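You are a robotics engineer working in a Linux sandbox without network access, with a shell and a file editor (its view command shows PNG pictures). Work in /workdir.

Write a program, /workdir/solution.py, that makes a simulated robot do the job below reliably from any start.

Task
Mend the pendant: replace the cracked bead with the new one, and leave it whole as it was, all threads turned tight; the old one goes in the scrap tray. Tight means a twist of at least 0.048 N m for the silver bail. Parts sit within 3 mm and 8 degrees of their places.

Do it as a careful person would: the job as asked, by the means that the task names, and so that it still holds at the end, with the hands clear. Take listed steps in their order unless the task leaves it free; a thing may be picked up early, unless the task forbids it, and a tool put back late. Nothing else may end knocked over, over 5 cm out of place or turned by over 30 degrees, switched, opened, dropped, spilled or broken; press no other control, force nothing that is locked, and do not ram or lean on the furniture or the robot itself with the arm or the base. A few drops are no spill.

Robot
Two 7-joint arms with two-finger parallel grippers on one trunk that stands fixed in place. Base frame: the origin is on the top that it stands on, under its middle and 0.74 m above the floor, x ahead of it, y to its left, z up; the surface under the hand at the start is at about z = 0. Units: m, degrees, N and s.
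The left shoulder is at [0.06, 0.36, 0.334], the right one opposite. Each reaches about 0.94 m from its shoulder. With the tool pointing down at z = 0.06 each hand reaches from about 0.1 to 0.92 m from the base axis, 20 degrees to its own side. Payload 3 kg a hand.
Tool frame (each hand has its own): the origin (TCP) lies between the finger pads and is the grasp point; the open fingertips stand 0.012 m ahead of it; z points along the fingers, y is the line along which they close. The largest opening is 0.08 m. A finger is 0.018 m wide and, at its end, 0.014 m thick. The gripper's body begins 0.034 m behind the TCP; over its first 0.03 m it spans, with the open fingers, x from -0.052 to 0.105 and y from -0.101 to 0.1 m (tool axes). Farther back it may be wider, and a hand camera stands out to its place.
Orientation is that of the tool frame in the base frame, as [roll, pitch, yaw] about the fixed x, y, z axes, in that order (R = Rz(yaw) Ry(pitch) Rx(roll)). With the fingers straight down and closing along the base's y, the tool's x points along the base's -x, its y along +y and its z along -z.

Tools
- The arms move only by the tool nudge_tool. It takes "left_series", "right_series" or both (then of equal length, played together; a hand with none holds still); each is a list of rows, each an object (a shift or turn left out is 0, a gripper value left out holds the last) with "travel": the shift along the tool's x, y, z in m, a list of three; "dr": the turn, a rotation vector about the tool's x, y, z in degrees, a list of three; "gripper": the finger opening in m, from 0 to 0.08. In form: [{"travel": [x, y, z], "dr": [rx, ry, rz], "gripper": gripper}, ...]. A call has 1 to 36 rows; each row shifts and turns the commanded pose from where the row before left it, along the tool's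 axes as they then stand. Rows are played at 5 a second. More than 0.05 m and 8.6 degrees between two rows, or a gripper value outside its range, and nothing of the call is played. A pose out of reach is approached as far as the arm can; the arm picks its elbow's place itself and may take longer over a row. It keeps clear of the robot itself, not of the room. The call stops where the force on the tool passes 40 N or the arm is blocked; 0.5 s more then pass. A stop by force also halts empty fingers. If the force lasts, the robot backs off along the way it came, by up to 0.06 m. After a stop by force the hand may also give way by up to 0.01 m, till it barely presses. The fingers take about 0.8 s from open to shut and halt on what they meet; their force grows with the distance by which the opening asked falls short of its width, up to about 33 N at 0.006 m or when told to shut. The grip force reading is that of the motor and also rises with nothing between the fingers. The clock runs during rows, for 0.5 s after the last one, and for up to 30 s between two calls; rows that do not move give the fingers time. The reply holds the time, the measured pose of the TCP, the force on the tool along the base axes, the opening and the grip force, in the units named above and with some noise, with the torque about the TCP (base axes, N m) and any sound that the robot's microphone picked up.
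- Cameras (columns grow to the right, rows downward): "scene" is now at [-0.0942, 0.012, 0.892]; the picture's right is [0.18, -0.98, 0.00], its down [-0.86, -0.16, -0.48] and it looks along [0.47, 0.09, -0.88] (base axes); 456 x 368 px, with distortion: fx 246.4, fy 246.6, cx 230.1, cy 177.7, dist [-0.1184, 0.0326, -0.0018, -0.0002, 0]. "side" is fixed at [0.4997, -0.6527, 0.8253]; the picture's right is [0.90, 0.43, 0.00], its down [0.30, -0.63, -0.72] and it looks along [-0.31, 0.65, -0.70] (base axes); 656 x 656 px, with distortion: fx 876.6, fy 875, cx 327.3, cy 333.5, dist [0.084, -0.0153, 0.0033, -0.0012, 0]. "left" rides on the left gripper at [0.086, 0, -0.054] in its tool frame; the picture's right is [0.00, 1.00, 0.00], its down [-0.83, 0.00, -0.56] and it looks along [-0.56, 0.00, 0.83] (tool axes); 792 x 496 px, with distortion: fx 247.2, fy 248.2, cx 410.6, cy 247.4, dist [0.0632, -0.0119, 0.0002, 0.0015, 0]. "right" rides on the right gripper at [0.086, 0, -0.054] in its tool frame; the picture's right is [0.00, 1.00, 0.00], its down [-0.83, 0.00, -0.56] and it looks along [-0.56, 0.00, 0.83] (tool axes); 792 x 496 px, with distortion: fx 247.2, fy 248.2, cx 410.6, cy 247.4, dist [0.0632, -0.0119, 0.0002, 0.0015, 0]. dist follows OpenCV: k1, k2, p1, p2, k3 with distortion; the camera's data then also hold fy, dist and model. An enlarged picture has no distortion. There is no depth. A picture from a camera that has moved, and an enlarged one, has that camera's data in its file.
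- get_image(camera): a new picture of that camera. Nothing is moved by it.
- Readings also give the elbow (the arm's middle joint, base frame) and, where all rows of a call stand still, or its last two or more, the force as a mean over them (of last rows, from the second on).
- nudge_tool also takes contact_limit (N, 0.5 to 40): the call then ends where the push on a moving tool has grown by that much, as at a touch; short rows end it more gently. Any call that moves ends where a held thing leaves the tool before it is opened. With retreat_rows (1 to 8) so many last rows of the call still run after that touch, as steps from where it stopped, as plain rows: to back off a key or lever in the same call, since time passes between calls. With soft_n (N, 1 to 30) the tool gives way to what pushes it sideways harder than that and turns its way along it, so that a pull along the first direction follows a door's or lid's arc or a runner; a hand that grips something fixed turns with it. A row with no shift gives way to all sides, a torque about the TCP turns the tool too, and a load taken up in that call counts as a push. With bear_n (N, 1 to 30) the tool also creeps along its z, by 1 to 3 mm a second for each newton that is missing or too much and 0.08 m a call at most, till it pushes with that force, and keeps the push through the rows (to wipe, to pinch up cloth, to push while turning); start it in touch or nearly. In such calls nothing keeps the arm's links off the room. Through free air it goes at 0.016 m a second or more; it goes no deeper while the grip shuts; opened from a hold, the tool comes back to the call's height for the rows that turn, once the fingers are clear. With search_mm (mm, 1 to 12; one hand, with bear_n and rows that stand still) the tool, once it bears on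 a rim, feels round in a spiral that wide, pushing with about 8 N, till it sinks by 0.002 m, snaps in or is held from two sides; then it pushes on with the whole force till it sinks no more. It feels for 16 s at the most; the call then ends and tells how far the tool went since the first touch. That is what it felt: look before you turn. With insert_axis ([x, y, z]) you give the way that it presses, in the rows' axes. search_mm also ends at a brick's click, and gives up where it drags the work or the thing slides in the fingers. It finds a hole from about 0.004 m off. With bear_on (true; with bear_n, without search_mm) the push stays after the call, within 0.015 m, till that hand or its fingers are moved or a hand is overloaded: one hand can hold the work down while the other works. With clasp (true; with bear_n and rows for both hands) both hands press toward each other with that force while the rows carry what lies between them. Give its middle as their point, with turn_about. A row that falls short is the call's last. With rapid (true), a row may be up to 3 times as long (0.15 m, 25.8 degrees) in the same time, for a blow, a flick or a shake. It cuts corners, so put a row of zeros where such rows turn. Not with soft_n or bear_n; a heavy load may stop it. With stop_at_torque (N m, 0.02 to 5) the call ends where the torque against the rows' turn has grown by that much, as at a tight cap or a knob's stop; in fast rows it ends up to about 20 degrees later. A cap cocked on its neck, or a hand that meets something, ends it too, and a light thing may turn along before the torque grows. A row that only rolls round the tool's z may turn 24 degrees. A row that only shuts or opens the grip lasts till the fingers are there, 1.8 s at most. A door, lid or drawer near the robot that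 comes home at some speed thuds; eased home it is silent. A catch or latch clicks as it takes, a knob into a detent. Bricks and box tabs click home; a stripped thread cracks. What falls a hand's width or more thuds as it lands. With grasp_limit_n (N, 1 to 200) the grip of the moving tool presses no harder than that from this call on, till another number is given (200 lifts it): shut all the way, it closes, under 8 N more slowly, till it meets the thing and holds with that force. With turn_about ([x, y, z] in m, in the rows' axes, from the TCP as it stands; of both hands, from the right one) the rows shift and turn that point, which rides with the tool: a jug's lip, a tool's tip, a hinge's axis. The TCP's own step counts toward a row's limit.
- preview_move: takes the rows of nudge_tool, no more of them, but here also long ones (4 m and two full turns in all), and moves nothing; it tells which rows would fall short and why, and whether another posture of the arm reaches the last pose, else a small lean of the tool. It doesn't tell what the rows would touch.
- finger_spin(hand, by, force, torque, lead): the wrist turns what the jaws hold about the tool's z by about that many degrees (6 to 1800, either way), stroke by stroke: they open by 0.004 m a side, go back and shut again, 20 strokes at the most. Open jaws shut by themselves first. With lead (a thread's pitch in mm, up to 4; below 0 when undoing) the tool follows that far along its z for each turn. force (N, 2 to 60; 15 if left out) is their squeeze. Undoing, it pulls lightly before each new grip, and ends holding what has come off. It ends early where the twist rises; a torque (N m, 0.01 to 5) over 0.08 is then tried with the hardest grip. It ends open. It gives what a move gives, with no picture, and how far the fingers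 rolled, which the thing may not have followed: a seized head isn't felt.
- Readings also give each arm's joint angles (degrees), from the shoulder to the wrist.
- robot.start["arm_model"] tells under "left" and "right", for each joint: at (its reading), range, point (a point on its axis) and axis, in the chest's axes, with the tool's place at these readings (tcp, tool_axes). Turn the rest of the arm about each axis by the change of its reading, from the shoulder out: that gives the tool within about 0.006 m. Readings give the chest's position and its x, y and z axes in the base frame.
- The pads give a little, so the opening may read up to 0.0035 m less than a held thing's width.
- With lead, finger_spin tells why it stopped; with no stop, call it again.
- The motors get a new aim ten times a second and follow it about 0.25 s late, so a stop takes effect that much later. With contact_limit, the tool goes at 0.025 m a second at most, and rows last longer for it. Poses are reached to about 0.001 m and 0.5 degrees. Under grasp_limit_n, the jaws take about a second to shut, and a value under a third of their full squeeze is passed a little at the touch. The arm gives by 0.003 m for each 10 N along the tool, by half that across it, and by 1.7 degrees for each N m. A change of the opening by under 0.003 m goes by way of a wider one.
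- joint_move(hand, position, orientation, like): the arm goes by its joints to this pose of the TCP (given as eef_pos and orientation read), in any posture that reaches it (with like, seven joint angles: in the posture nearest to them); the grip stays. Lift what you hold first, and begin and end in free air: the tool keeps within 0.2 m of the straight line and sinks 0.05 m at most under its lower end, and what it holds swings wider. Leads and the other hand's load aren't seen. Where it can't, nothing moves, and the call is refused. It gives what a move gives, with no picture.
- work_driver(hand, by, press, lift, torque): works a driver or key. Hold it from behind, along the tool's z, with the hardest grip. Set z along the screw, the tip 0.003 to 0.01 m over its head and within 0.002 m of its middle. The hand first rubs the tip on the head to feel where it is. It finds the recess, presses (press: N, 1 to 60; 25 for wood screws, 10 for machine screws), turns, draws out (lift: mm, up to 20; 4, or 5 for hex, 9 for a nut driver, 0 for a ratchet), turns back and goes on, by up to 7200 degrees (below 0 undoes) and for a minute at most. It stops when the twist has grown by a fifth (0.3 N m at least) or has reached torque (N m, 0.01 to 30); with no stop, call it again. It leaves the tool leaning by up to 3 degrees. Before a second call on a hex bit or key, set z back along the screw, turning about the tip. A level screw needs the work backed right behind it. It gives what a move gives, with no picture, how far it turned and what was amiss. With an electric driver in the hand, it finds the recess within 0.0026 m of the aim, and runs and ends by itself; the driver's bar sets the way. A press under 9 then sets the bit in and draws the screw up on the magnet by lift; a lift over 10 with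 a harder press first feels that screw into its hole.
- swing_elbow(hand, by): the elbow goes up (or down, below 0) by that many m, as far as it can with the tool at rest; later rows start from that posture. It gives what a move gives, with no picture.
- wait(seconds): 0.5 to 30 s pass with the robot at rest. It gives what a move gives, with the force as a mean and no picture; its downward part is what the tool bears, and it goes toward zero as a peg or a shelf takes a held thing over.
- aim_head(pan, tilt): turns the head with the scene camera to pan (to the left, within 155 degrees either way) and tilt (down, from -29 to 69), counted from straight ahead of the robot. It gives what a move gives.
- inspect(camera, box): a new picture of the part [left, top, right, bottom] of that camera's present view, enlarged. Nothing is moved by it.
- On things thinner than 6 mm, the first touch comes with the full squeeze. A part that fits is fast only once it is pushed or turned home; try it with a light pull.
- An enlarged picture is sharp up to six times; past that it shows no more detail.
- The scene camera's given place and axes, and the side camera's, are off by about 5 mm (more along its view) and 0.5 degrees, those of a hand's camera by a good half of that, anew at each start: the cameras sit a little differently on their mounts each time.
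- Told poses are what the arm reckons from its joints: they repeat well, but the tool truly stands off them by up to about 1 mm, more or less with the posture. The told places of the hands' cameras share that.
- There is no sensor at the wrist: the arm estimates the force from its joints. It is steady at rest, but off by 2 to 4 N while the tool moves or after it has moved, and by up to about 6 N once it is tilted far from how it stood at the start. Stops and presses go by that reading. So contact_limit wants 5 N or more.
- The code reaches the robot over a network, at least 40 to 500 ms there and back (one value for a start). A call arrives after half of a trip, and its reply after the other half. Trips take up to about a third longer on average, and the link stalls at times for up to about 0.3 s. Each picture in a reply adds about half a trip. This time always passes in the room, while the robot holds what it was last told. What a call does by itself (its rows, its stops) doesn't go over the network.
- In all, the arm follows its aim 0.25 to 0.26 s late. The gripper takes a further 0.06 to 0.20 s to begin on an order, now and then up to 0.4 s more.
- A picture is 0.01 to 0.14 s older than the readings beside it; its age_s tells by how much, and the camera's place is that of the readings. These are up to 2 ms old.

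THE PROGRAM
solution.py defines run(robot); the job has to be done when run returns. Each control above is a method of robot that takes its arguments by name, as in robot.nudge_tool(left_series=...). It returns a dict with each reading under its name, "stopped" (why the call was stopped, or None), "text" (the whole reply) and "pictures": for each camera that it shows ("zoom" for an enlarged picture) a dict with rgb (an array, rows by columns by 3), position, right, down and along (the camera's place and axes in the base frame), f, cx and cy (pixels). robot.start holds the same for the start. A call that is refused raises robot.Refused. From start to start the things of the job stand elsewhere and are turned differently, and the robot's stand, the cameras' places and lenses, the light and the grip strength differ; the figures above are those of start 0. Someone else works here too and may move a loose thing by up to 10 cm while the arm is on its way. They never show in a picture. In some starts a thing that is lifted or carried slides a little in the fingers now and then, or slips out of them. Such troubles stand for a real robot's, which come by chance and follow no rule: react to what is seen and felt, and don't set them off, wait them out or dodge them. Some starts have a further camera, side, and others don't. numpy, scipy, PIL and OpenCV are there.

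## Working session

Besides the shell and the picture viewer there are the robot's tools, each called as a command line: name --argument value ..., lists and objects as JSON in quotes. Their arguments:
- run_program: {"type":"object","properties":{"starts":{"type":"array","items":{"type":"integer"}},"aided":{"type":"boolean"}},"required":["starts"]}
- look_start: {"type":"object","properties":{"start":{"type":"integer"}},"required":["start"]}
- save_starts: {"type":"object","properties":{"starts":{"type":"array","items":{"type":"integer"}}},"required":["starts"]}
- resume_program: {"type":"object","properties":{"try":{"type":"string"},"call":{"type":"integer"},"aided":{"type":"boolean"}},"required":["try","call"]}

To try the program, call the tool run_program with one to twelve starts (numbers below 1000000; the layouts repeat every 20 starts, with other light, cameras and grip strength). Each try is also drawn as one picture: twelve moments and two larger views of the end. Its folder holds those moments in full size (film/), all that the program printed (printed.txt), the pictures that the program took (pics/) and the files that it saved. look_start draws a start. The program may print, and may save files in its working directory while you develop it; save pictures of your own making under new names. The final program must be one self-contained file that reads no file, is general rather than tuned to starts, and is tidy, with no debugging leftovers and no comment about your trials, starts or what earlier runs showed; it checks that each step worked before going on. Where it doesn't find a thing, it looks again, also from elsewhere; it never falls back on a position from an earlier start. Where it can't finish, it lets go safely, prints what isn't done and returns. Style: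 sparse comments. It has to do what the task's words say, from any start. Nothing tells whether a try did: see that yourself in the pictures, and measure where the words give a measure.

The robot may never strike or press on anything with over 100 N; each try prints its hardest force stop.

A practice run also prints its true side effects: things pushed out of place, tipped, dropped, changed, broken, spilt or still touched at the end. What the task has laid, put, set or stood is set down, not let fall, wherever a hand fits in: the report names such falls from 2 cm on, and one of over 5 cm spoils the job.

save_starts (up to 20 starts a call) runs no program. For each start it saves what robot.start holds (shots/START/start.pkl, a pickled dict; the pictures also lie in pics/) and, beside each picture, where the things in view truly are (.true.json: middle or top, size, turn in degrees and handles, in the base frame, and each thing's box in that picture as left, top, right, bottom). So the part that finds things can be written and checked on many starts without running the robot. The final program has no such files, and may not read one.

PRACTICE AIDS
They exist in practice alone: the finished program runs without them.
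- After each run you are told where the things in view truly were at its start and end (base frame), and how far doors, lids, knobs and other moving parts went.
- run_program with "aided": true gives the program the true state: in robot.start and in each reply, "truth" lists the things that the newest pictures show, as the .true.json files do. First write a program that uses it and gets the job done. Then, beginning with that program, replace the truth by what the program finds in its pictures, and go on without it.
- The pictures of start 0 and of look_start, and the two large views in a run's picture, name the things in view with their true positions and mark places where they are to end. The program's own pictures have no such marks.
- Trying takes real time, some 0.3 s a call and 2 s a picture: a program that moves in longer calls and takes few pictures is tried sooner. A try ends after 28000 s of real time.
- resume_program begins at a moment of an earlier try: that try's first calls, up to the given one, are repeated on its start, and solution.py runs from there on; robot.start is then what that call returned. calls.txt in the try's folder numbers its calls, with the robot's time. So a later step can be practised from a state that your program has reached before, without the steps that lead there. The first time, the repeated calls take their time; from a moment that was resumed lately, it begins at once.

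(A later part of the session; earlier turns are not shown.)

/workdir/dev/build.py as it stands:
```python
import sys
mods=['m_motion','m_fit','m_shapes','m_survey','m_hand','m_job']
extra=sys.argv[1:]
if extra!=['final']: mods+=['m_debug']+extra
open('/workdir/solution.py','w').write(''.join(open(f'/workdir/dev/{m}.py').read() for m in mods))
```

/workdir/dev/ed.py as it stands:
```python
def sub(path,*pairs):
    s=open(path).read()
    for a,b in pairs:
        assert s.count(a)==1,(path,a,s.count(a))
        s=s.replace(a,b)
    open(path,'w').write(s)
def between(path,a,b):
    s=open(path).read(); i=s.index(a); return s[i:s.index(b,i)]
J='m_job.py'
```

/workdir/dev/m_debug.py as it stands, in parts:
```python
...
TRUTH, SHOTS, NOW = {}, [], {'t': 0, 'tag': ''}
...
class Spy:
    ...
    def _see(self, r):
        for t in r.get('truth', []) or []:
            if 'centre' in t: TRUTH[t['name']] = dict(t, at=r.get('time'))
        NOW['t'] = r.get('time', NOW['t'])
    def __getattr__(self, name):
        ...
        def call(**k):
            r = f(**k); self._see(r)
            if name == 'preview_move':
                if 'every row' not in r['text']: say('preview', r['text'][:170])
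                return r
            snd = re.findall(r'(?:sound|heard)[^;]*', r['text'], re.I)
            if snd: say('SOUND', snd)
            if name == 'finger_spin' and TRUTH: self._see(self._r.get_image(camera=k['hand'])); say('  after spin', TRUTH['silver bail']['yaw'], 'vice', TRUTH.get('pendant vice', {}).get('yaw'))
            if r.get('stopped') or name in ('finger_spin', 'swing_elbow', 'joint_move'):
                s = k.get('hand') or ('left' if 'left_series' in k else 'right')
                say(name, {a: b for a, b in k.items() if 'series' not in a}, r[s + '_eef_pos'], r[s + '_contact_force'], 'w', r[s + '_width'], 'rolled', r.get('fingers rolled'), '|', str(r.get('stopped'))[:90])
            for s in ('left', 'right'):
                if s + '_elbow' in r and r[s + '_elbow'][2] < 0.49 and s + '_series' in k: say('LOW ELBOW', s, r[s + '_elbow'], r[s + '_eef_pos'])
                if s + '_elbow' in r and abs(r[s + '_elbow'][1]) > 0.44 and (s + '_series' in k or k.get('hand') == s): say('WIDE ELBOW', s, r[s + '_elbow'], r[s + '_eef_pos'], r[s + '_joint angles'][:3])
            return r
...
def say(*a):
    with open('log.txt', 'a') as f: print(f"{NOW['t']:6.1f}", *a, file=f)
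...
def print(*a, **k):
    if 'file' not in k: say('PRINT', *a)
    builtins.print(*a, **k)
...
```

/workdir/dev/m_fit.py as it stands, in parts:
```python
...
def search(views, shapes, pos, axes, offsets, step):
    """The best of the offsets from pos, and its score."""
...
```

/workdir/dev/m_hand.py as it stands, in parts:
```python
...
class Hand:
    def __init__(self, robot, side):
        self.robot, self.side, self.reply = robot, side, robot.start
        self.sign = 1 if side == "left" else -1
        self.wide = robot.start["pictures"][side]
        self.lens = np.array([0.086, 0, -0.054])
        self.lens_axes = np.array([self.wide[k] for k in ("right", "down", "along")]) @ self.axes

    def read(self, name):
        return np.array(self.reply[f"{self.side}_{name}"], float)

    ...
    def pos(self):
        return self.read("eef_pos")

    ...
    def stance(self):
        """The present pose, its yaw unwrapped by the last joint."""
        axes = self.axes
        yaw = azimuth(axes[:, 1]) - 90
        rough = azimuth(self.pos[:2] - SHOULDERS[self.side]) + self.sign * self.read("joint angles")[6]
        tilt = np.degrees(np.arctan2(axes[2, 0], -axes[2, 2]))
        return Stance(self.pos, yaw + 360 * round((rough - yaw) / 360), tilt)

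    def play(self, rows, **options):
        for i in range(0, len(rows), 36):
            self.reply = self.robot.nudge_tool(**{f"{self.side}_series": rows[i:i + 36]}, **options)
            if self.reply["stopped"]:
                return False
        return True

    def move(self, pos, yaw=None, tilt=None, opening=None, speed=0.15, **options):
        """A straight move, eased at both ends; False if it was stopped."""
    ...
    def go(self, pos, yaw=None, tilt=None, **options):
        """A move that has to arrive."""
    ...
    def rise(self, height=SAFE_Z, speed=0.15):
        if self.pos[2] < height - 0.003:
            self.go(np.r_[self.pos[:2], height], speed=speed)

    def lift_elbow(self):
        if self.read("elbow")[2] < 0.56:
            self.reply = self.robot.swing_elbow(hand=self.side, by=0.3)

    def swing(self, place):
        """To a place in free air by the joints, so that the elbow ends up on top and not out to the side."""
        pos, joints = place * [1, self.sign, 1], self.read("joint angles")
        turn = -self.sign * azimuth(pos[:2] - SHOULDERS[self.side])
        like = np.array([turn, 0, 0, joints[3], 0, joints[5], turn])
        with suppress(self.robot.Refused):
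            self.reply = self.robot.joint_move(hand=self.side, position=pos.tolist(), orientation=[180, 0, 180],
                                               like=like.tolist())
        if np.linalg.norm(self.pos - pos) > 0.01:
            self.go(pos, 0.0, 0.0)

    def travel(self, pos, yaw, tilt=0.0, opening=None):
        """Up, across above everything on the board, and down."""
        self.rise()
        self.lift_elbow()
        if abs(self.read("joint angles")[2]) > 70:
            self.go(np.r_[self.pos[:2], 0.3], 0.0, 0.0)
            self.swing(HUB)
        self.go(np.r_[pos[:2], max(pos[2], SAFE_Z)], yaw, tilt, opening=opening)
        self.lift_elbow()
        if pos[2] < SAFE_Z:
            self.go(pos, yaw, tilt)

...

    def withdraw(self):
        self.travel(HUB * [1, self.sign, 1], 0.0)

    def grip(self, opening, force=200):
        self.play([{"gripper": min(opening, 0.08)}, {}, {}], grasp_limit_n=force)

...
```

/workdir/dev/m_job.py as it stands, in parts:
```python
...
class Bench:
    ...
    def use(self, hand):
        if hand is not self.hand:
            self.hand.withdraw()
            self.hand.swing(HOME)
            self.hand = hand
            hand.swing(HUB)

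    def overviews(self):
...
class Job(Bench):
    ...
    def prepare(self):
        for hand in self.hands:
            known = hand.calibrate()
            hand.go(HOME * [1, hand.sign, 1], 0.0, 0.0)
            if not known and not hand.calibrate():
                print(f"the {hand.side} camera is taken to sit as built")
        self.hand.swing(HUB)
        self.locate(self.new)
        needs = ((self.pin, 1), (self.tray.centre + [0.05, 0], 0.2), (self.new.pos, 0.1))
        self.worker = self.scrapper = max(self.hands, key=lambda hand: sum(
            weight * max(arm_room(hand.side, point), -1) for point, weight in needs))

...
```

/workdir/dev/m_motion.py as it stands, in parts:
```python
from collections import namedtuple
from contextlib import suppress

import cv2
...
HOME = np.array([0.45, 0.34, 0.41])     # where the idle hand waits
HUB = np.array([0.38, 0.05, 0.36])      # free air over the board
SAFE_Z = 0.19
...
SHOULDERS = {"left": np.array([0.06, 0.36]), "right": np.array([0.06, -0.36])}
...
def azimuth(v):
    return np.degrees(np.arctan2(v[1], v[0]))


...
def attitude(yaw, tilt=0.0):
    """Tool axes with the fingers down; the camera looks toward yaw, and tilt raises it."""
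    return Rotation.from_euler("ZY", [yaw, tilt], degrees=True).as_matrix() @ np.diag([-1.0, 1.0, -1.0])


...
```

```bash
cd /workdir/dev; cat > x_elbow.py <<'E'


def experiment(robot):
    robot.start = dict(robot.wait(seconds=.5), pictures=robot.get_image(camera='right')['pictures'])
    h = Hand(robot, 'right')
    def rep(tag):
        print(tag, h.reply['time'], 'tcp', h.pos.round(3).tolist(), 'elbow', h.read('elbow').round(3).tolist(), h.read('joint angles').tolist(), 'w', h.width)
    def plain(pos, yaw):
        q = h.read('joint angles'); az = azimuth(pos[:2] - SHOULDERS[h.side])
        like = [-h.sign * az, 0, 0, q[3], 0, q[5], h.sign * (yaw - az)]
        try:
            h.reply = robot.joint_move(hand=h.side, position=[float(v) for v in pos], orientation=[180, 0, 180 + yaw], like=[float(v) for v in like])
            rep(f'moved {pos}'); return True
        except robot.Refused as e: print('refused', h.pos, pos, e)
    rep('start')
    h.reply = robot.swing_elbow(hand='right', by=.3); rep('swung'); print(h.reply['text'][-200:].split('\n')[-1])
    h.move(np.array([.21, .08, .3]), 0, 0); rep('up')
    plain(np.array([.38, -.05, .36]), 0)
    h.move(np.array([.21, .08, .23]), 0, 0); rep('down')
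    plain(np.array([.21, .08, .23]), 0)
    h.move(np.array([.235, -.075, .19]), 13, 0); rep('park')
    h.reply = robot.swing_elbow(hand='right', by=.3); rep('swung')
E
python build.py x_elbow
```

```text
(no output)
```

resume_program --try "031_start101" --call 70

```text
start 101: the program ran to its end; ended at 238 s after 9 calls; force stops 0; side effects: pendant black is still touched; picture: runs/032_start101/film.png
truly, at the start (base frame, m): white bead middle [0.21, 0.08, 0.065], turned -90.0 degrees; purple bead middle [0.21, 0.08, 0.076], turned -90.0 degrees; new bead middle [0.313, 0.039, 0.008], turned -154.0 degrees; amber bead middle [0.21, 0.08, 0.105], turned -90.0 degrees; black bead middle [0.21, 0.08, 0.117], turned -90.0 degrees; pink bead middle [0.21, 0.08, 0.128], turned -90.0 degrees; silver bail middle [0.21, 0.08, 0.145], turned -90.0 degrees; cracked bead middle [0.21, 0.08, 0.091], turned -90.0 degrees; scrap tray top [0.225, 0.22, 0.012], turned 90.0 degrees; pendant leaflet middle [0.492, 0.013, 0.133], turned -95.0 degrees
truly, at the end (base frame, m): white bead middle [0.21, 0.08, 0.065], turned -90.0 degrees; purple bead middle [0.21, 0.08, 0.076], turned -90.0 degrees; new bead middle [0.313, 0.039, 0.008], turned -154.0 degrees; amber bead middle [0.21, 0.08, 0.105], turned -90.0 degrees; black bead middle [0.237, -0.074, 0.18], turned -94.0 degrees; pink bead middle [0.266, -0.028, 0.013], turned -48.0 degrees; silver bail middle [0.191, -0.045, 0.019], turned 167.0 degrees; cracked bead middle [0.21, 0.08, 0.091], turned -90.0 degrees; scrap tray top [0.225, 0.22, 0.012], turned 90.0 degrees; pendant vice middle [0.21, 0.08, 0.074], turned -90.0 degrees; blue work board middle [0.19, 0.08, 0.004], turned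 -90.0 degrees; pendant leaflet middle [0.492, 0.013, 0.133], turned -95.0 degrees; scrap tray middle [0.225, 0.22, 0.017], turned -90.0 degrees; purple cloth middle [0.377, -0.373, 0.0], its own corners [[0.249, -0.243, 0.001], [0.245, -0.492, 0.001], [0.497, -0.499, 0.001], [0.501, -0.25, 0.002]], 100% lying open
start 224.9 tcp [0.209, 0.081, 0.191] elbow [0.028, -0.267, 0.645] [-14.3, -10.7, 86.6, 142.6, 17.2, 39.6, 43.7] w 0.0148
swung 226.2 tcp [0.21, 0.081, 0.191] elbow [0.062, -0.279, 0.65] [-7.6, -4.3, 79.3, 143.0, 7.1, 38.3, 51.0] w 0.0148
chest axes: [[1.0, 0.0, 0.0], [0.0, 1.0, 0.0], [0.0, 0.0, 1.0]]
up 228.0 tcp [0.21, 0.079, 0.3] elbow [-0.045, -0.301, 0.638] [7.3, -25.0, 60.4, 136.1, 25.4, 59.5, 51.9] w 0.0148
moved [ 0.3800 -0.0500  0.3600] 230.5 tcp [0.38, -0.05, 0.36] elbow [0.041, -0.374, 0.66] [42.3, -18.8, 1.5, 134.5, 0.8, 64.4, 43.2] w 0.0148
down 233.3 tcp [0.211, 0.08, 0.229] elbow [0.066, -0.307, 0.656] [51.4, -5.9, 19.8, 141.8, 2.4, 43.7, 69.5] w 0.0148
moved [0.2100 0.0800 0.2300] 234.5 tcp [0.21, 0.08, 0.23] elbow [0.075, -0.31, 0.656] [67.3, -5.5, 3.9, 141.6, 0.5, 44.1, 71.0] w 0.0148
park 236.8 tcp [0.236, -0.075, 0.19] elbow [0.046, -0.407, 0.657] [63.3, -23.0, -5.9, 166.6, -3.6, 36.3, 47.7] w 0.0148
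swung 237.7 tcp [0.236, -0.075, 0.19] elbow [0.046, -0.407, 0.657] [63.4, -23.0, -5.9, 166.6, -3.6, 36.3, 47.6] w 0.0148
sim 237.7
```

```bash
cd /workdir/dev; python - <<'E'
from ed import *
s=open('x_elbow.py').read(); i=s.index("    rep('start')")
open('x_elbow.py','w').write(s[:i]+'''    rep('start')
    if plain(np.array([.38, -.05, .36]), 0): return
    if not plain(h.pos, 0):
        h.move(np.r_[h.pos[:2], .22], 0, 0); rep('down')
        plain(h.pos, 0)
''')
E
python build.py x_elbow
```

```text
(no output)
```

resume_program --try "031_start101" --call 71

```text
start 101: the program ran to its end; ended at 229 s after 3 calls; force stops 0; side effects: pendant black is still touched; picture: runs/033_start101/film.png
truly, at the start (base frame, m): white bead middle [0.21, 0.08, 0.065], turned -90.0 degrees; purple bead middle [0.21, 0.08, 0.076], turned -90.0 degrees; new bead middle [0.313, 0.039, 0.008], turned -154.0 degrees; amber bead middle [0.21, 0.08, 0.105], turned -90.0 degrees; black bead middle [0.21, 0.08, 0.117], turned -90.0 degrees; pink bead middle [0.21, 0.08, 0.128], turned -90.0 degrees; silver bail middle [0.21, 0.08, 0.145], turned -90.0 degrees; cracked bead middle [0.21, 0.08, 0.091], turned -90.0 degrees; scrap tray top [0.225, 0.22, 0.012], turned 90.0 degrees; pendant leaflet middle [0.492, 0.013, 0.133], turned -95.0 degrees
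truly, at the end (base frame, m): white bead middle [0.21, 0.08, 0.065], turned -90.0 degrees; purple bead middle [0.21, 0.08, 0.076], turned -90.0 degrees; new bead middle [0.313, 0.039, 0.008], turned -154.0 degrees; amber bead middle [0.21, 0.08, 0.105], turned -90.0 degrees; black bead middle [0.381, -0.05, 0.35], turned -107.0 degrees; pink bead middle [0.266, -0.028, 0.013], turned -48.0 degrees; silver bail middle [0.191, -0.045, 0.019], turned 167.0 degrees; cracked bead middle [0.21, 0.08, 0.091], turned -90.0 degrees; scrap tray top [0.225, 0.22, 0.012], turned 90.0 degrees; pendant leaflet middle [0.492, 0.013, 0.133], turned -95.0 degrees; pendant vice middle [0.21, 0.08, 0.074], turned -90.0 degrees; blue work board middle [0.19, 0.08, 0.004], turned -90.0 degrees
start 226.7 tcp [0.209, 0.081, 0.3] elbow [-0.054, -0.295, 0.633] [4.3, -26.8, 63.0, 135.5, 27.6, 60.7, 50.2] w 0.0148
moved [ 0.3800 -0.0500  0.3600] 229.4 tcp [0.379, -0.05, 0.36] elbow [0.04, -0.374, 0.66] [42.2, -18.9, 1.8, 134.6, 0.4, 64.4, 43.6] w 0.0148
sim 229.4
```

resume_program --try "031_start101" --call 33

```text
start 101: the program ran to its end; ended at 169 s after 6 calls; force stops 0; side effects: pendant bail is still touched; picture: runs/034_start101/film.png
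truly, at the start (base frame, m): white bead middle [0.21, 0.08, 0.065], turned -90.0 degrees; purple bead middle [0.21, 0.08, 0.076], turned -90.0 degrees; new bead middle [0.313, 0.039, 0.008], turned -154.0 degrees; amber bead middle [0.21, 0.08, 0.105], turned -90.0 degrees; black bead middle [0.21, 0.08, 0.117], turned -90.0 degrees; pink bead middle [0.21, 0.08, 0.128], turned -90.0 degrees; silver bail middle [0.21, 0.08, 0.145], turned -90.0 degrees; cracked bead middle [0.21, 0.08, 0.091], turned -90.0 degrees; scrap tray top [0.225, 0.22, 0.012], turned 90.0 degrees; pendant leaflet middle [0.492, 0.013, 0.133], turned -95.0 degrees
truly, at the end (base frame, m): white bead middle [0.21, 0.08, 0.065], turned -90.0 degrees; purple bead middle [0.21, 0.08, 0.076], turned -90.0 degrees; new bead middle [0.313, 0.039, 0.008], turned -154.0 degrees; amber bead middle [0.21, 0.08, 0.105], turned -90.0 degrees; black bead middle [0.21, 0.08, 0.117], turned -90.0 degrees; pink bead middle [0.21, 0.08, 0.128], turned -90.0 degrees; silver bail middle [0.21, 0.08, 0.219], turned 144.0 degrees; cracked bead middle [0.21, 0.08, 0.091], turned -90.0 degrees; scrap tray top [0.225, 0.22, 0.012], turned 90.0 degrees; pendant vice middle [0.21, 0.08, 0.074], turned -90.0 degrees; blue work board middle [0.19, 0.08, 0.004], turned -90.0 degrees; scrap tray middle [0.225, 0.22, 0.017], turned -90.0 degrees; pendant leaflet middle [0.492, 0.013, 0.133], turned -95.0 degrees
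start 166.5 tcp [0.209, 0.079, 0.3] elbow [0.117, -0.363, 0.656] [-68.3, 15.6, 141.0, 136.9, -12.0, 56.0, 80.3] w 0.0137
refused [0.2088 0.0792 0.3001] [ 0.3800 -0.0500  0.3600] it found no way there; nothing moved
refused [0.2088 0.0792 0.3001] [0.2088 0.0792 0.3001] it found no way there; nothing moved
down 168.4 tcp [0.209, 0.079, 0.221] elbow [0.102, -0.315, 0.655] [-64.5, 6.6, 135.6, 142.2, -7.0, 42.7, 76.8] w 0.0137
refused [0.2088 0.0794 0.2207] [0.2088 0.0794 0.2207] it found no way there; nothing moved
sim 168.4
```

```bash
cd /workdir/dev; python - <<'E'
s=open('x_elbow.py').read(); i=s.index("    rep('start')")
open('x_elbow.py','w').write(s[:i]+'''    rep('start')
    h.move(np.r_[h.pos[:2], .22], 15, 0); rep('down')
    for k in range(8):
        q = h.read('joint angles'); d = np.clip(q[2], -40, 40)
        like = q + [d, 0, -d, 0, 0, 0, 0]
        t = time.time()
        try:
            h.reply = robot.joint_move(hand=h.side, position=h.pos.tolist(), orientation=h.read('orientation').tolist(), like=like.tolist())
            rep(f'step {time.time() - t:.1f}')
        except robot.Refused as e: print('refused', like, e, time.time() - t)
        if abs(h.read('joint angles')[2]) < 10: break
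''')
E
python build.py x_elbow
```

```text
(no output)
```

resume_program --try "031_start101" --call 33

```text
start 101: the program ran to its end; ended at 169 s after 11 calls; force stops 0; side effects: pendant bail is still touched; picture: runs/035_start101/film.png
truly, at the start (base frame, m): white bead middle [0.21, 0.08, 0.065], turned -90.0 degrees; purple bead middle [0.21, 0.08, 0.076], turned -90.0 degrees; new bead middle [0.313, 0.039, 0.008], turned -154.0 degrees; amber bead middle [0.21, 0.08, 0.105], turned -90.0 degrees; black bead middle [0.21, 0.08, 0.117], turned -90.0 degrees; pink bead middle [0.21, 0.08, 0.128], turned -90.0 degrees; silver bail middle [0.21, 0.08, 0.145], turned -90.0 degrees; cracked bead middle [0.21, 0.08, 0.091], turned -90.0 degrees; scrap tray top [0.225, 0.22, 0.012], turned 90.0 degrees; pendant leaflet middle [0.492, 0.013, 0.133], turned -95.0 degrees
truly, at the end (base frame, m): white bead middle [0.21, 0.08, 0.065], turned -90.0 degrees; purple bead middle [0.21, 0.08, 0.076], turned -90.0 degrees; new bead middle [0.313, 0.039, 0.008], turned -154.0 degrees; amber bead middle [0.21, 0.08, 0.105], turned -90.0 degrees; black bead middle [0.21, 0.08, 0.117], turned -90.0 degrees; pink bead middle [0.21, 0.08, 0.128], turned -90.0 degrees; silver bail middle [0.21, 0.08, 0.218], turned 159.0 degrees; cracked bead middle [0.21, 0.08, 0.091], turned -90.0 degrees; scrap tray top [0.225, 0.22, 0.012], turned 90.0 degrees; pendant vice middle [0.21, 0.08, 0.074], turned -90.0 degrees; blue work board middle [0.19, 0.08, 0.004], turned -90.0 degrees; scrap tray middle [0.225, 0.22, 0.017], turned -90.0 degrees; pendant leaflet middle [0.492, 0.013, 0.133], turned -95.0 degrees
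start 166.5 tcp [0.209, 0.079, 0.3] elbow [0.117, -0.363, 0.656] [-68.3, 15.6, 141.0, 136.9, -12.0, 56.0, 80.3] w 0.0137
down 168.2 tcp [0.209, 0.08, 0.221] elbow [0.105, -0.316, 0.655] [-62.5, 6.9, 133.5, 142.4, -7.4, 42.5, 61.9] w 0.0137
refused [-22.5000   6.9000  93.5000 142.4000  -7.4000  42.5000  61.9000] it found no way there; nothing moved 0.46326231956481934
refused [-22.5000   6.9000  93.5000 142.4000  -7.4000  42.5000  61.9000] it found no way there; nothing moved 0.5796406269073486
refused [-22.5000   6.9000  93.5000 142.4000  -7.4000  42.5000  61.9000] it found no way there; nothing moved 0.3659248352050781
refused [-22.5000   6.9000  93.5000 142.4000  -7.4000  42.5000  61.9000] it found no way there; nothing moved 0.30847787857055664
refused [-22.5000   6.9000  93.5000 142.4000  -7.4000  42.5000  61.9000] it found no way there; nothing moved 0.34581851959228516
refused [-22.5000   6.9000  93.5000 142.4000  -7.4000  42.5000  61.9000] it found no way there; nothing moved 0.3749852180480957
refused [-22.5000   6.9000  93.5000 142.4000  -7.4000  42.5000  61.9000] it found no way there; nothing moved 0.3703279495239258
refused [-22.5000   6.9000  93.5000 142.4000  -7.4000  42.5000  61.9000] it found no way there; nothing moved 0.3533625602722168
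sim 168.2
```

```bash
cd /workdir/dev; python - <<'E'
s=open('x_elbow.py').read(); i=s.index("    rep('start')")
open('x_elbow.py','w').write(s[:i]+'''    rep('start')
    def jm(tag, pos, like=None):
        try:
            h.reply = robot.joint_move(hand=h.side, position=[float(v) for v in pos], orientation=h.read('orientation').tolist(), **({} if like is None else {'like': [float(v) for v in like]}))
            rep(tag); return True
        except robot.Refused as e: print('refused', tag, e)
    jm('nolike', h.pos + [0.02, 0, 0])
    jm('same', h.pos + [0.02, 0, 0], h.read('joint angles'))
    h.move(np.array([.21, .08, .22]), 15, 0); rep('down')
    jm('same', h.pos + [0.0, 0, 0.01], h.read('joint angles'))
    if plain(h.pos, 15): return
    h.move(np.array([.25, .02, .22]), 15, 0); rep('aside')
    if plain(h.pos, 15): return
    h.grip(0, 15); h.grip(0, 200); rep('harder')
    if plain(h.pos, 15): return
    h.move(np.array([.3, -.02, .03]), 15, 0); h.grip(.04); h.move(np.array([.3, -.02, .22])); rep('empty')
    if plain(h.pos, 15): return
''')
E
python build.py x_elbow
```

```text
(no output)
```

resume_program --try "031_start101" --call 33

```text
start 101: the program ran to its end; ended at 176 s after 7 calls; force stops 0; side effects: pendant bail is still touched; picture: runs/036_start101/film.png
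truly, at the start (base frame, m): white bead middle [0.21, 0.08, 0.065], turned -90.0 degrees; purple bead middle [0.21, 0.08, 0.076], turned -90.0 degrees; new bead middle [0.313, 0.039, 0.008], turned -154.0 degrees; amber bead middle [0.21, 0.08, 0.105], turned -90.0 degrees; black bead middle [0.21, 0.08, 0.117], turned -90.0 degrees; pink bead middle [0.21, 0.08, 0.128], turned -90.0 degrees; silver bail middle [0.21, 0.08, 0.145], turned -90.0 degrees; cracked bead middle [0.21, 0.08, 0.091], turned -90.0 degrees; scrap tray top [0.225, 0.22, 0.012], turned 90.0 degrees; pendant leaflet middle [0.492, 0.013, 0.133], turned -95.0 degrees
truly, at the end (base frame, m): white bead middle [0.21, 0.08, 0.065], turned -90.0 degrees; purple bead middle [0.21, 0.08, 0.076], turned -90.0 degrees; new bead middle [0.313, 0.039, 0.008], turned -154.0 degrees; amber bead middle [0.21, 0.08, 0.105], turned -90.0 degrees; black bead middle [0.21, 0.08, 0.117], turned -90.0 degrees; pink bead middle [0.21, 0.08, 0.128], turned -90.0 degrees; silver bail middle [0.21, 0.081, 0.227], turned 159.0 degrees; cracked bead middle [0.21, 0.08, 0.091], turned -90.0 degrees; scrap tray top [0.225, 0.22, 0.012], turned 90.0 degrees; pendant vice middle [0.21, 0.08, 0.074], turned -90.0 degrees; blue work board middle [0.19, 0.08, 0.004], turned -90.0 degrees; scrap tray middle [0.225, 0.22, 0.017], turned -90.0 degrees; pendant leaflet middle [0.492, 0.013, 0.133], turned -95.0 degrees
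start 166.5 tcp [0.209, 0.079, 0.3] elbow [0.117, -0.363, 0.656] [-68.3, 15.6, 141.0, 136.9, -12.0, 56.0, 80.3] w 0.0137
nolike 167.6 tcp [0.228, 0.079, 0.3] elbow [0.126, -0.361, 0.654] [-63.5, 15.7, 134.3, 135.6, -13.7, 56.3, 79.4] w 0.0137
same 168.6 tcp [0.248, 0.079, 0.3] elbow [0.134, -0.358, 0.652] [-59.8, 15.7, 128.5, 134.3, -14.8, 56.6, 77.9] w 0.0137
down 170.1 tcp [0.21, 0.081, 0.22] elbow [0.115, -0.317, 0.653] [-51.7, 8.1, 122.7, 142.0, -10.5, 42.7, 64.2] w 0.0137
same 171.0 tcp [0.21, 0.08, 0.23] elbow [0.121, -0.326, 0.653] [-52.2, 10.1, 123.4, 141.5, -12.4, 44.6, 65.6] w 0.0137
moved [0.2098 0.0803 0.2298] 176.2 tcp [0.21, 0.08, 0.229] elbow [0.072, -0.31, 0.657] [63.0, -5.6, 8.3, 141.7, 1.1, 43.7, 55.0] w 0.0137
sim 176.2
```

```bash
cd /workdir/dev; python - <<'E'
s=open('x_elbow.py').read(); i=s.index("    rep('start')")
open('x_elbow.py','w').write(s[:i]+'''    rep('start')
    h.move(np.array([.21, .08, .22]), 0, 0); rep('down')
    def jm(pos, yaw, d1=0, q2=0):
        q = h.read('joint angles'); az = azimuth(pos[:2] - SHOULDERS[h.side])
        like = [-h.sign * az - d1, q2, d1, q[3], 0, q[5], h.sign * (yaw - az)]
        try:
            h.reply = robot.joint_move(hand=h.side, position=[float(v) for v in pos], orientation=[180, 0, 180 + yaw], like=[float(v) for v in like])
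            rep(f'moved {pos} {yaw} {d1} {q2}'); return True
        except robot.Refused as e: print('refused', pos, yaw, d1, q2)
    p = h.pos
    for a in ((p, 0), (p, 0), (p, 0, 0, -10), (p, 15), (p + [0, 0, .01], 0), (p + [0, 0, .05], 0), (p, 0, 20), (p, 0, 40), (p, 0, 60), (p + [.05, -.05, .05], 0), (np.array([.38, -.05, .36]), 0), (np.array([.38, -.05, .36]), 0, 40), (np.array([.45, -.34, .41]), 0)):
        if jm(*a): break
''')
E
python build.py x_elbow
```

```text
(no output)
```

resume_program --try "031_start101" --call 33

```text
start 101: the program ran to its end; ended at 169 s after 16 calls; force stops 0; side effects: pendant bail is still touched; picture: runs/037_start101/film.png
truly, at the start (base frame, m): white bead middle [0.21, 0.08, 0.065], turned -90.0 degrees; purple bead middle [0.21, 0.08, 0.076], turned -90.0 degrees; new bead middle [0.313, 0.039, 0.008], turned -154.0 degrees; amber bead middle [0.21, 0.08, 0.105], turned -90.0 degrees; black bead middle [0.21, 0.08, 0.117], turned -90.0 degrees; pink bead middle [0.21, 0.08, 0.128], turned -90.0 degrees; silver bail middle [0.21, 0.08, 0.145], turned -90.0 degrees; cracked bead middle [0.21, 0.08, 0.091], turned -90.0 degrees; scrap tray top [0.225, 0.22, 0.012], turned 90.0 degrees; pendant leaflet middle [0.492, 0.013, 0.133], turned -95.0 degrees
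truly, at the end (base frame, m): white bead middle [0.21, 0.08, 0.065], turned -90.0 degrees; purple bead middle [0.21, 0.08, 0.076], turned -90.0 degrees; new bead middle [0.313, 0.039, 0.008], turned -154.0 degrees; amber bead middle [0.21, 0.08, 0.105], turned -90.0 degrees; black bead middle [0.21, 0.08, 0.117], turned -90.0 degrees; pink bead middle [0.21, 0.08, 0.128], turned -90.0 degrees; silver bail middle [0.211, 0.081, 0.218], turned 144.0 degrees; cracked bead middle [0.21, 0.08, 0.091], turned -90.0 degrees; scrap tray top [0.225, 0.22, 0.012], turned 90.0 degrees; pendant vice middle [0.21, 0.08, 0.074], turned -90.0 degrees; blue work board middle [0.19, 0.08, 0.004], turned -90.0 degrees; scrap tray middle [0.225, 0.22, 0.017], turned -90.0 degrees; pendant leaflet middle [0.492, 0.013, 0.133], turned -95.0 degrees
start 166.5 tcp [0.209, 0.079, 0.3] elbow [0.117, -0.363, 0.656] [-68.3, 15.6, 141.0, 136.9, -12.0, 56.0, 80.3] w 0.0137
down 168.2 tcp [0.21, 0.08, 0.22] elbow [0.102, -0.314, 0.655] [-64.5, 6.3, 135.5, 142.1, -6.8, 42.7, 76.6] w 0.0137
refused [0.2097 0.0802 0.2202] 0 0 0
refused [0.2097 0.0802 0.2202] 0 0 0
refused [0.2097 0.0802 0.2202] 0 0 -10
refused [0.2097 0.0802 0.2202] 15 0 0
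refused [0.2097 0.0802 0.2302] 0 0 0
refused [0.2097 0.0802 0.2702] 0 0 0
refused [0.2097 0.0802 0.2202] 0 20 0
refused [0.2097 0.0802 0.2202] 0 40 0
refused [0.2097 0.0802 0.2202] 0 60 0
refused [0.2597 0.0302 0.2702] 0 0 0
refused [ 0.3800 -0.0500  0.3600] 0 0 0
refused [ 0.3800 -0.0500  0.3600] 0 40 0
refused [ 0.4500 -0.3400  0.4100] 0 0 0
sim 168.2
```

```bash
cd /workdir/dev; python - <<'E'
s=open('x_elbow.py').read(); i=s.index("    p = h.pos")
open('x_elbow.py','w').write(s[:i]+'''    for k in range(5):
        if jm(h.pos, 0): break
        h.reply = robot.swing_elbow(hand='right', by=-.01); rep('swung')
''')
E
python build.py x_elbow
```

```text
(no output)
```

resume_program --try "031_start101" --call 33

```text
start 101: the program ran to its end; ended at 175 s after 8 calls; force stops 0; side effects: pendant bail is still touched; picture: runs/038_start101/film.png
truly, at the start (base frame, m): white bead middle [0.21, 0.08, 0.065], turned -90.0 degrees; purple bead middle [0.21, 0.08, 0.076], turned -90.0 degrees; new bead middle [0.313, 0.039, 0.008], turned -154.0 degrees; amber bead middle [0.21, 0.08, 0.105], turned -90.0 degrees; black bead middle [0.21, 0.08, 0.117], turned -90.0 degrees; pink bead middle [0.21, 0.08, 0.128], turned -90.0 degrees; silver bail middle [0.21, 0.08, 0.145], turned -90.0 degrees; cracked bead middle [0.21, 0.08, 0.091], turned -90.0 degrees; scrap tray top [0.225, 0.22, 0.012], turned 90.0 degrees; pendant leaflet middle [0.492, 0.013, 0.133], turned -95.0 degrees
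truly, at the end (base frame, m): white bead middle [0.21, 0.08, 0.065], turned -90.0 degrees; purple bead middle [0.21, 0.08, 0.076], turned -90.0 degrees; new bead middle [0.313, 0.039, 0.008], turned -154.0 degrees; amber bead middle [0.21, 0.08, 0.105], turned -90.0 degrees; black bead middle [0.21, 0.08, 0.117], turned -90.0 degrees; pink bead middle [0.21, 0.08, 0.128], turned -90.0 degrees; silver bail middle [0.211, 0.081, 0.217], turned 144.0 degrees; cracked bead middle [0.21, 0.08, 0.091], turned -90.0 degrees; scrap tray top [0.225, 0.22, 0.012], turned 90.0 degrees; pendant vice middle [0.21, 0.08, 0.074], turned -90.0 degrees; blue work board middle [0.19, 0.08, 0.004], turned -90.0 degrees; scrap tray middle [0.225, 0.22, 0.017], turned -90.0 degrees; pendant leaflet middle [0.492, 0.013, 0.133], turned -95.0 degrees
start 166.5 tcp [0.209, 0.079, 0.3] elbow [0.117, -0.363, 0.656] [-68.3, 15.6, 141.0, 136.9, -12.0, 56.0, 80.3] w 0.0137
down 168.2 tcp [0.21, 0.08, 0.22] elbow [0.102, -0.314, 0.655] [-64.5, 6.3, 135.5, 142.1, -6.8, 42.7, 76.6] w 0.0137
refused [0.2097 0.0802 0.2202] 0 0 0
swung 169.7 tcp [0.21, 0.08, 0.22] elbow [0.141, -0.327, 0.649] [-39.3, 12.7, 110.1, 141.6, -17.5, 44.2, 84.3] w 0.0137
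refused [0.2099 0.0801 0.2204] 0 0 0
swung 170.8 tcp [0.21, 0.08, 0.22] elbow [0.159, -0.332, 0.644] [-34.8, 16.0, 105.6, 141.4, -22.2, 45.3, 87.8] w 0.0137
moved [0.2099 0.0801 0.2205] 0 0 0 174.6 tcp [0.21, 0.08, 0.22] elbow [0.075, -0.304, 0.656] [62.3, -4.6, 8.9, 142.1, 1.3, 42.4, 70.0] w 0.0137
sim 174.6
```

```bash
cd /workdir; for f in runs/031_*/log.txt runs/030_*/log.txt runs/022_*/log.txt; do python - $f <<'E'
import sys,re
L=open(sys.argv[1]).read().split('\n'); out=[]; ring=None
for l in L:
    m=re.search(r'  bail \S+ .*ring (\S+) vice yaw (\S+)',l)
    if m: out.append(f'[{m[1]}|{m[2]}]'.replace('|None',''))
    m=re.search(r"finger_spin.*'by': (\S+),.*rolled (\S+) \| (\w+)",l)
    if m: out.append(f'{m[1]}:{m[2]}')
s=' '.join(out)
if '720:' in s: print(sys.argv[1][5:-8], s[s.index('720:'):][:200])
E
done
```

```text
031_start100 720:720.0 [-90.0] 770:701.0 [-90.7]
031_start101 720:720.0 [91.7] 770:732.0 [90.0]
031_start102 720:720.0 [-90.4] 770:705.0 [-93.3]
031_start103 720:720.0 [-84.7] 770:728.0 [-90.6] [-90.3] 770:1.0 [-87.8]
031_start104 720:720.0 [-90.6] 770:701.0 [-91.4]
031_start105 720:720.0 [-92.4] 770:700.0 [-94.8]
031_start106 720:720.0 [-87.6] 770:712.0 [-89.1]
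031_start107 720:720.0 [-88.9] 770:701.0 [-92.9]
031_start108 720:720.0 [92.9] 770:733.0 [89.5]
031_start109 720:720.0 [-87.4] 770:727.0 [-105.4] [-104.4] 770:10.0 [-104.6] [-104.8] -1800:-960.0 [111.8] -1800:-600.0 720:720.0 [-85.8] 770:701.0 [-89.0]
031_start110 720:720.0 [91.8] 770:712.0 [88.4]
031_start113 720:720.0 [-88.9] 770:701.0 [-92.5]
022_start40 720:720.0 [89.8|107.0] 770:701.0 [85.3|107.0] [85.0|107.0] 770:2.0 [86.8|106.0]
022_start43 720:720.0 [-91.5|-90.0] 770:702.0 [-91.5|-90.0]
022_start49 720:720.0 [-89.4|-39.0] 770:701.0 [-93.9|-41.0] [-93.4|-41.0] 770:2.0 [-87.8|-41.0] [-87.0|-41.0] 770:2.0 [-87.6|-41.0]
```

```bash
cd /workdir/dev; python - <<'E'
from ed import *
H='m_hand.py'
sub(H,(between(H,"    def swing(self, place):","        self.go(np.r_[pos[:2], max(pos[2], SAFE_Z)]"),
'''    def swing(self, pos, yaw=0.0, tilt=0.0):
        """A move through free air by the joints, which brings the elbow on top rather than out to the side."""
        bearing, joints = azimuth(pos[:2] - SHOULDERS[self.side]), self.read("joint angles")
        like = np.array([-self.sign * bearing, 0, 0, joints[3], 0, joints[5], self.sign * (yaw - bearing)])
        orientation = Rotation.from_matrix(attitude(yaw, tilt)).as_euler("xyz", degrees=True)
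        for _ in range(4):
            try:
                self.reply = self.robot.joint_move(hand=self.side, position=pos.tolist(),
                                                   orientation=orientation.tolist(), like=like.tolist())
                break
            except self.robot.Refused:
                self.reply = self.robot.swing_elbow(hand=self.side, by=-0.008)
        else:
            self.reply = self.robot.swing_elbow(hand=self.side, by=0.3)
        if np.linalg.norm(self.pos - pos) > 0.01:
            self.go(pos, yaw, tilt)

    def travel(self, pos, yaw, tilt=0.0, opening=None):
        """Up, across above everything on the board, and down."""
        self.rise()
        self.lift_elbow()
        if abs(self.read("joint angles")[2]) > 55:
            self.rise(SAFE_Z + 0.04)
            self.swing(*self.stance)
'''),
("        self.sign = 1 if side == \"left\" else -1\n","        self.sign = 1 if side == \"left\" else -1\n        self.home, self.hub = HOME * [1, self.sign, 1], HUB * [1, self.sign, 1]\n"),
("    def withdraw(self):\n        self.travel(HUB * [1, self.sign, 1], 0.0)\n\n",""))
sub(J,("            self.hand.withdraw()\n            self.hand.swing(HOME)\n            self.hand = hand\n            hand.swing(HUB)\n",
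"            self.hand.travel(self.hand.hub, 0.0)\n            self.hand.swing(self.hand.home)\n            self.hand = hand\n            hand.swing(hand.hub)\n"),
("hand.go(HOME * [1, hand.sign, 1], 0.0, 0.0)","hand.go(hand.home, 0.0, 0.0)"),
("self.hand.swing(HUB)\n        self.locate","self.hand.swing(self.hand.hub)\n        self.locate"),
("            self.hand.withdraw()\n        except","            self.hand.travel(self.hand.hub, 0.0)\n        except"))
sub('m_motion.py',("from contextlib import suppress\n",""))
sub('m_debug.py',("            r = f(**k); self._see(r)\n","            try: r = f(**k)\n            except self.Refused as e: say('PRINT REFUSED', name, e); raise\n            self._see(r)\n"),
("say(name, {a: b for a, b in k.items() if 'series' not in a}, r[s","say(name, {a: b for a, b in k.items() if 'series' not in a and name != 'joint_move'}, r[s"))
E
cat > x_twist.py <<'E'


def experiment(robot):
    r = robot.wait(seconds=.5)
    side = 'left' if r['left_eef_pos'][2] < .2 else 'right'
    robot.start = dict(r, pictures=robot.get_image(camera=side)['pictures'])
    h = Hand(robot, side)
    def rep(tag):
        r = robot.wait(seconds=1); robot.get_image(camera=side)
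        print(tag, 'yaw', round(h.stance.yaw, 1), 'tz', h.read('ft_torque')[2], r[side + '_ft_torque'][2], 'w', h.width, 'grip', h.read('grip_force'), 'bail', TRUTH['silver bail']['yaw'], 'vice', TRUTH.get('pendant vice', {}).get('yaw'), str(h.reply['stopped'])[:60])
    rep('start')
    f = TRUTH['silver bail']['yaw']; y0 = -15 * h.sign
    h.go(h.pos, f + 36 * round((y0 - f) / 36)); rep('square')
    h.grip(0, 22); rep('gripped')
    h.play([{'dr': [0, 0, 2]}] * 12 + [{}], stop_at_torque=.07); rep('turned')
    h.grip(.024); rep('open')
    f = TRUTH['silver bail']['yaw']
    h.go(h.pos, f + 36 * round((y0 - f) / 36)); h.grip(0, 22); rep('gripped')
    for k in range(9):
        h.play([{'dr': [0, 0, -.75]}] * 2 + [{}]); rep('undo')
    for k in range(12):
        h.play([{'dr': [0, 0, .75]}] * 2 + [{}]); rep('redo')
E
python build.py x_twist; for s in 109 100; do grep -n finger_spin ../runs/031_start$s/calls.txt | tr '\n' ';'; echo; done
```

```text
19:19 109.2 s finger_spin;28:28 163.6 s finger_spin;227:227 592.9 s finger_spin;236:236 665.7 s finger_spin;255:255 714.1 s finger_spin;274:274 813.2 s finger_spin;283:283 867.5 s finger_spin;335:335 1021.1 s finger_spin;344:344 1092.1 s finger_spin;
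16:16 92.8 s finger_spin;25:25 149.8 s finger_spin;209:209 452.6 s finger_spin;218:218 514.6 s finger_spin;
```

resume_program --try "031_start109" --call 236 --aided true

```text
start 109: the program ran to its end; ended at 783 s after 83 calls; force stops 0; side effects: pendant bail is still touched; picture: runs/039_start109/film.png
truly, at the start (base frame, m): purple bead middle [0.21, -0.02, 0.076], turned -90.0 degrees; new bead middle [0.319, -0.192, 0.008], turned -164.0 degrees; amber bead middle [0.21, -0.02, 0.105], turned -90.0 degrees; black bead middle [0.21, -0.02, 0.117], turned -90.0 degrees; silver bail middle [0.21, -0.02, 0.145], turned -90.0 degrees; cracked bead middle [0.21, -0.02, 0.091], turned -90.0 degrees; scrap tray top [0.225, 0.12, 0.012], turned 90.0 degrees; purple cloth middle [0.377, -0.473, 0.0], its own corners [[0.249, -0.343, 0.001], [0.245, -0.592, 0.001], [0.497, -0.599, 0.001], [0.501, -0.35, 0.002]], 100% lying open; pendant leaflet middle [0.513, -0.017, 0.133], turned -86.0 degrees
truly, at the end (base frame, m): white bead middle [0.211, -0.02, 0.065], turned -91.0 degrees; purple bead middle [0.211, -0.02, 0.076], turned -91.0 degrees; new bead middle [0.211, -0.02, 0.091], turned -164.0 degrees; amber bead middle [0.211, -0.019, 0.105], turned -87.0 degrees; black bead middle [0.211, -0.02, 0.117], turned -79.0 degrees; pink bead middle [0.211, -0.02, 0.128], turned -78.0 degrees; silver bail middle [0.211, -0.02, 0.145], turned -106.0 degrees; cracked bead middle [0.23, 0.123, 0.02], turned -65.0 degrees; scrap tray top [0.225, 0.12, 0.012], turned 90.0 degrees; pendant vice middle [0.211, -0.02, 0.074], turned -90.0 degrees; blue work board middle [0.19, -0.02, 0.004], turned -90.0 degrees; scrap tray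 middle [0.225, 0.12, 0.017], turned -90.0 degrees; pendant leaflet middle [0.513, -0.017, 0.133], turned -86.0 degrees
start yaw 67.4 tz 0.01 0.0 w 0.0231 grip 0.2 bail -103.0 vice -90.0 None
square yaw 5.2 tz 0.0 0.0 w 0.0231 grip 0.0 bail -103.0 vice -90.0 None
gripped yaw 5.0 tz 0.02 0.02 w 0.0139 grip 22.1 bail -103.0 vice -90.0 None
turned yaw 3.8 tz 0.06 0.08 w 0.0139 grip 22.0 bail -104.0 vice -90.0 stopped in row 3 (right hand): the torque grew by the amount
open yaw 3.9 tz 0.09 0.09 w 0.0239 grip 0.0 bail -104.0 vice -90.0 None
gripped yaw 3.9 tz 0.11 0.11 w 0.0139 grip 21.0 bail -104.0 vice -90.0 None
undo yaw 5.2 tz 0.12 0.14 w 0.0139 grip 21.3 bail -103.0 vice -90.0 None
undo yaw 6.8 tz 0.11 0.13 w 0.0139 grip 20.9 bail -102.0 vice -90.0 None
undo yaw 8.3 tz 0.07 0.08 w 0.0139 grip 21.6 bail -101.0 vice -90.0 None
undo yaw 9.8 tz 0.04 0.05 w 0.0139 grip 21.9 bail -99.0 vice -90.0 None
undo yaw 11.1 tz 0.03 0.04 w 0.0139 grip 21.5 bail -98.0 vice -90.0 None
undo yaw 12.8 tz 0.01 0.01 w 0.0139 grip 21.2 bail -97.0 vice -90.0 None
undo yaw 14.2 tz 0.02 0.02 w 0.0139 grip 21.1 bail -96.0 vice -90.0 None
undo yaw 15.9 tz 0.01 0.01 w 0.0139 grip 20.7 bail -94.0 vice -90.0 None
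undo yaw 17.2 tz -0.01 0.01 w 0.0139 grip 20.9 bail -93.0 vice -90.0 None
redo yaw 15.7 tz -0.02 0.0 w 0.0139 grip 21.0 bail -93.0 vice -90.0 None
redo yaw 14.4 tz -0.03 -0.04 w 0.0139 grip 21.3 bail -94.0 vice -90.0 None
redo yaw 13.0 tz 0.0 -0.01 w 0.0139 grip 21.3 bail -95.0 vice -90.0 None
redo yaw 11.4 tz -0.01 -0.01 w 0.0139 grip 21.3 bail -97.0 vice -90.0 None
redo yaw 9.8 tz 0.0 -0.02 w 0.0139 grip 21.1 bail -98.0 vice -90.0 None
redo yaw 8.5 tz 0.01 -0.01 w 0.0139 grip 21.3 bail -99.0 vice -90.0 None
redo yaw 6.9 tz -0.01 -0.02 w 0.0139 grip 21.6 bail -100.0 vice -90.0 None
redo yaw 5.4 tz 0.04 0.05 w 0.0139 grip 21.1 bail -101.0 vice -90.0 None
redo yaw 3.9 tz 0.06 0.03 w 0.0139 grip 20.9 bail -102.0 vice -90.0 None
redo yaw 2.5 tz 0.03 0.04 w 0.0139 grip 21.2 bail -104.0 vice -90.0 None
redo yaw 0.9 tz 0.04 -0.01 w 0.0139 grip 21.6 bail -105.0 vice -90.0 None
redo yaw -0.4 tz 0.08 0.01 w 0.0139 grip 21.3 bail -106.0 vice -90.0 None
sim 782.2
```

resume_program --try "031_start100" --call 218 --aided true

```text
start 100: the program ran to its end; ended at 595 s after 83 calls; force stops 0; side effects: pendant bail is still touched; picture: runs/040_start100/film.png
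truly, at the start (base frame, m): white bead middle [0.21, -0.02, 0.065], turned -90.0 degrees; purple bead middle [0.21, -0.02, 0.076], turned -90.0 degrees; new bead middle [0.169, -0.175, 0.016], turned 171.0 degrees; amber bead middle [0.21, -0.02, 0.105], turned -90.0 degrees; black bead middle [0.21, -0.02, 0.117], turned -90.0 degrees; pink bead middle [0.21, -0.02, 0.128], turned -90.0 degrees; silver bail middle [0.21, -0.02, 0.145], turned -90.0 degrees; cracked bead middle [0.21, -0.02, 0.091], turned -90.0 degrees; scrap tray top [0.225, 0.12, 0.012], turned 90.0 degrees; pendant leaflet middle [0.507, -0.018, 0.133], turned -88.0 degrees
truly, at the end (base frame, m): white bead middle [0.21, -0.02, 0.065], turned -91.0 degrees; purple bead middle [0.21, -0.02, 0.076], turned -91.0 degrees; new bead middle [0.21, -0.02, 0.091], turned -87.0 degrees; amber bead middle [0.21, -0.02, 0.105], turned -88.0 degrees; black bead middle [0.21, -0.02, 0.117], turned -89.0 degrees; pink bead middle [0.21, -0.02, 0.128], turned -90.0 degrees; silver bail middle [0.21, -0.02, 0.145], turned -92.0 degrees; cracked bead middle [0.229, 0.115, 0.02], turned -120.0 degrees; scrap tray top [0.225, 0.12, 0.012], turned 90.0 degrees; pendant vice middle [0.21, -0.02, 0.074], turned -91.0 degrees; blue work board middle [0.19, -0.02, 0.004], turned -90.0 degrees; scrap tray middle [0.225, 0.12, 0.017], turned -90.0 degrees; pendant leaflet middle [0.507, -0.018, 0.133], turned -88.0 degrees; purple cloth middle [0.377, -0.474, 0.0], its own corners [[0.249, -0.343, 0.001], [0.244, -0.592, 0.001], [0.497, -0.599, 0.001], [0.501, -0.35, 0.002]], 100% lying open
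start yaw -135.4 tz 0.14 0.16 w 0.0231 grip 0.1 bail -91.0 vice -91.0 None
square yaw -19.0 tz 0.13 0.13 w 0.0231 grip 0.1 bail -91.0 vice -91.0 None
gripped yaw -19.1 tz 0.07 0.06 w 0.0139 grip 21.3 bail -91.0 vice -91.0 None
turned yaw -20.2 tz 0.03 0.04 w 0.0139 grip 20.9 bail -92.0 vice -91.0 stopped in row 2 (left hand): the torque grew by the amount 
open yaw -20.1 tz 0.07 0.05 w 0.0239 grip 0.1 bail -92.0 vice -91.0 None
gripped yaw -20.1 tz 0.05 0.05 w 0.0139 grip 21.1 bail -92.0 vice -91.0 None
undo yaw -18.5 tz 0.15 0.14 w 0.0139 grip 20.8 bail -91.0 vice -91.0 None
undo yaw -17.3 tz 0.24 0.24 w 0.0139 grip 20.9 bail -90.0 vice -91.0 None
undo yaw -15.6 tz 0.23 0.23 w 0.0139 grip 20.7 bail -89.0 vice -91.0 None
undo yaw -14.1 tz 0.18 0.22 w 0.0139 grip 21.0 bail -87.0 vice -91.0 None
undo yaw -12.6 tz 0.09 0.08 w 0.0139 grip 20.8 bail -86.0 vice -91.0 None
undo yaw -11.2 tz 0.13 0.09 w 0.0139 grip 20.7 bail -85.0 vice -91.0 None
undo yaw -9.6 tz 0.12 0.07 w 0.0139 grip 20.8 bail -84.0 vice -91.0 None
undo yaw -8.0 tz 0.1 0.11 w 0.0139 grip 21.4 bail -82.0 vice -91.0 None
undo yaw -6.7 tz 0.12 0.13 w 0.0139 grip 20.9 bail -81.0 vice -91.0 None
redo yaw -7.9 tz 0.11 0.09 w 0.0139 grip 21.3 bail -81.0 vice -91.0 None
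redo yaw -9.4 tz 0.2 0.18 w 0.0139 grip 21.0 bail -82.0 vice -91.0 None
redo yaw -10.9 tz 0.15 0.13 w 0.0139 grip 20.8 bail -83.0 vice -91.0 None
redo yaw -12.5 tz 0.2 0.19 w 0.0139 grip 20.5 bail -84.0 vice -91.0 None
redo yaw -13.9 tz 0.22 0.2 w 0.0139 grip 21.4 bail -85.0 vice -91.0 None
redo yaw -15.4 tz 0.2 0.19 w 0.0139 grip 21.3 bail -86.0 vice -91.0 None
redo yaw -16.7 tz 0.24 0.2 w 0.0139 grip 20.3 bail -88.0 vice -91.0 None
redo yaw -18.5 tz 0.16 0.18 w 0.0139 grip 20.7 bail -89.0 vice -91.0 None
redo yaw -20.0 tz 0.11 0.09 w 0.0139 grip 21.6 bail -90.0 vice -91.0 None
redo yaw -21.2 tz 0.04 0.02 w 0.0139 grip 20.7 bail -92.0 vice -91.0 None
redo yaw -22.7 tz 0.13 0.11 w 0.0139 grip 21.1 bail -92.0 vice -91.0 None
redo yaw -24.3 tz 0.23 0.19 w 0.0139 grip 21.3 bail -92.0 vice -91.0 None
sim 595.3
```

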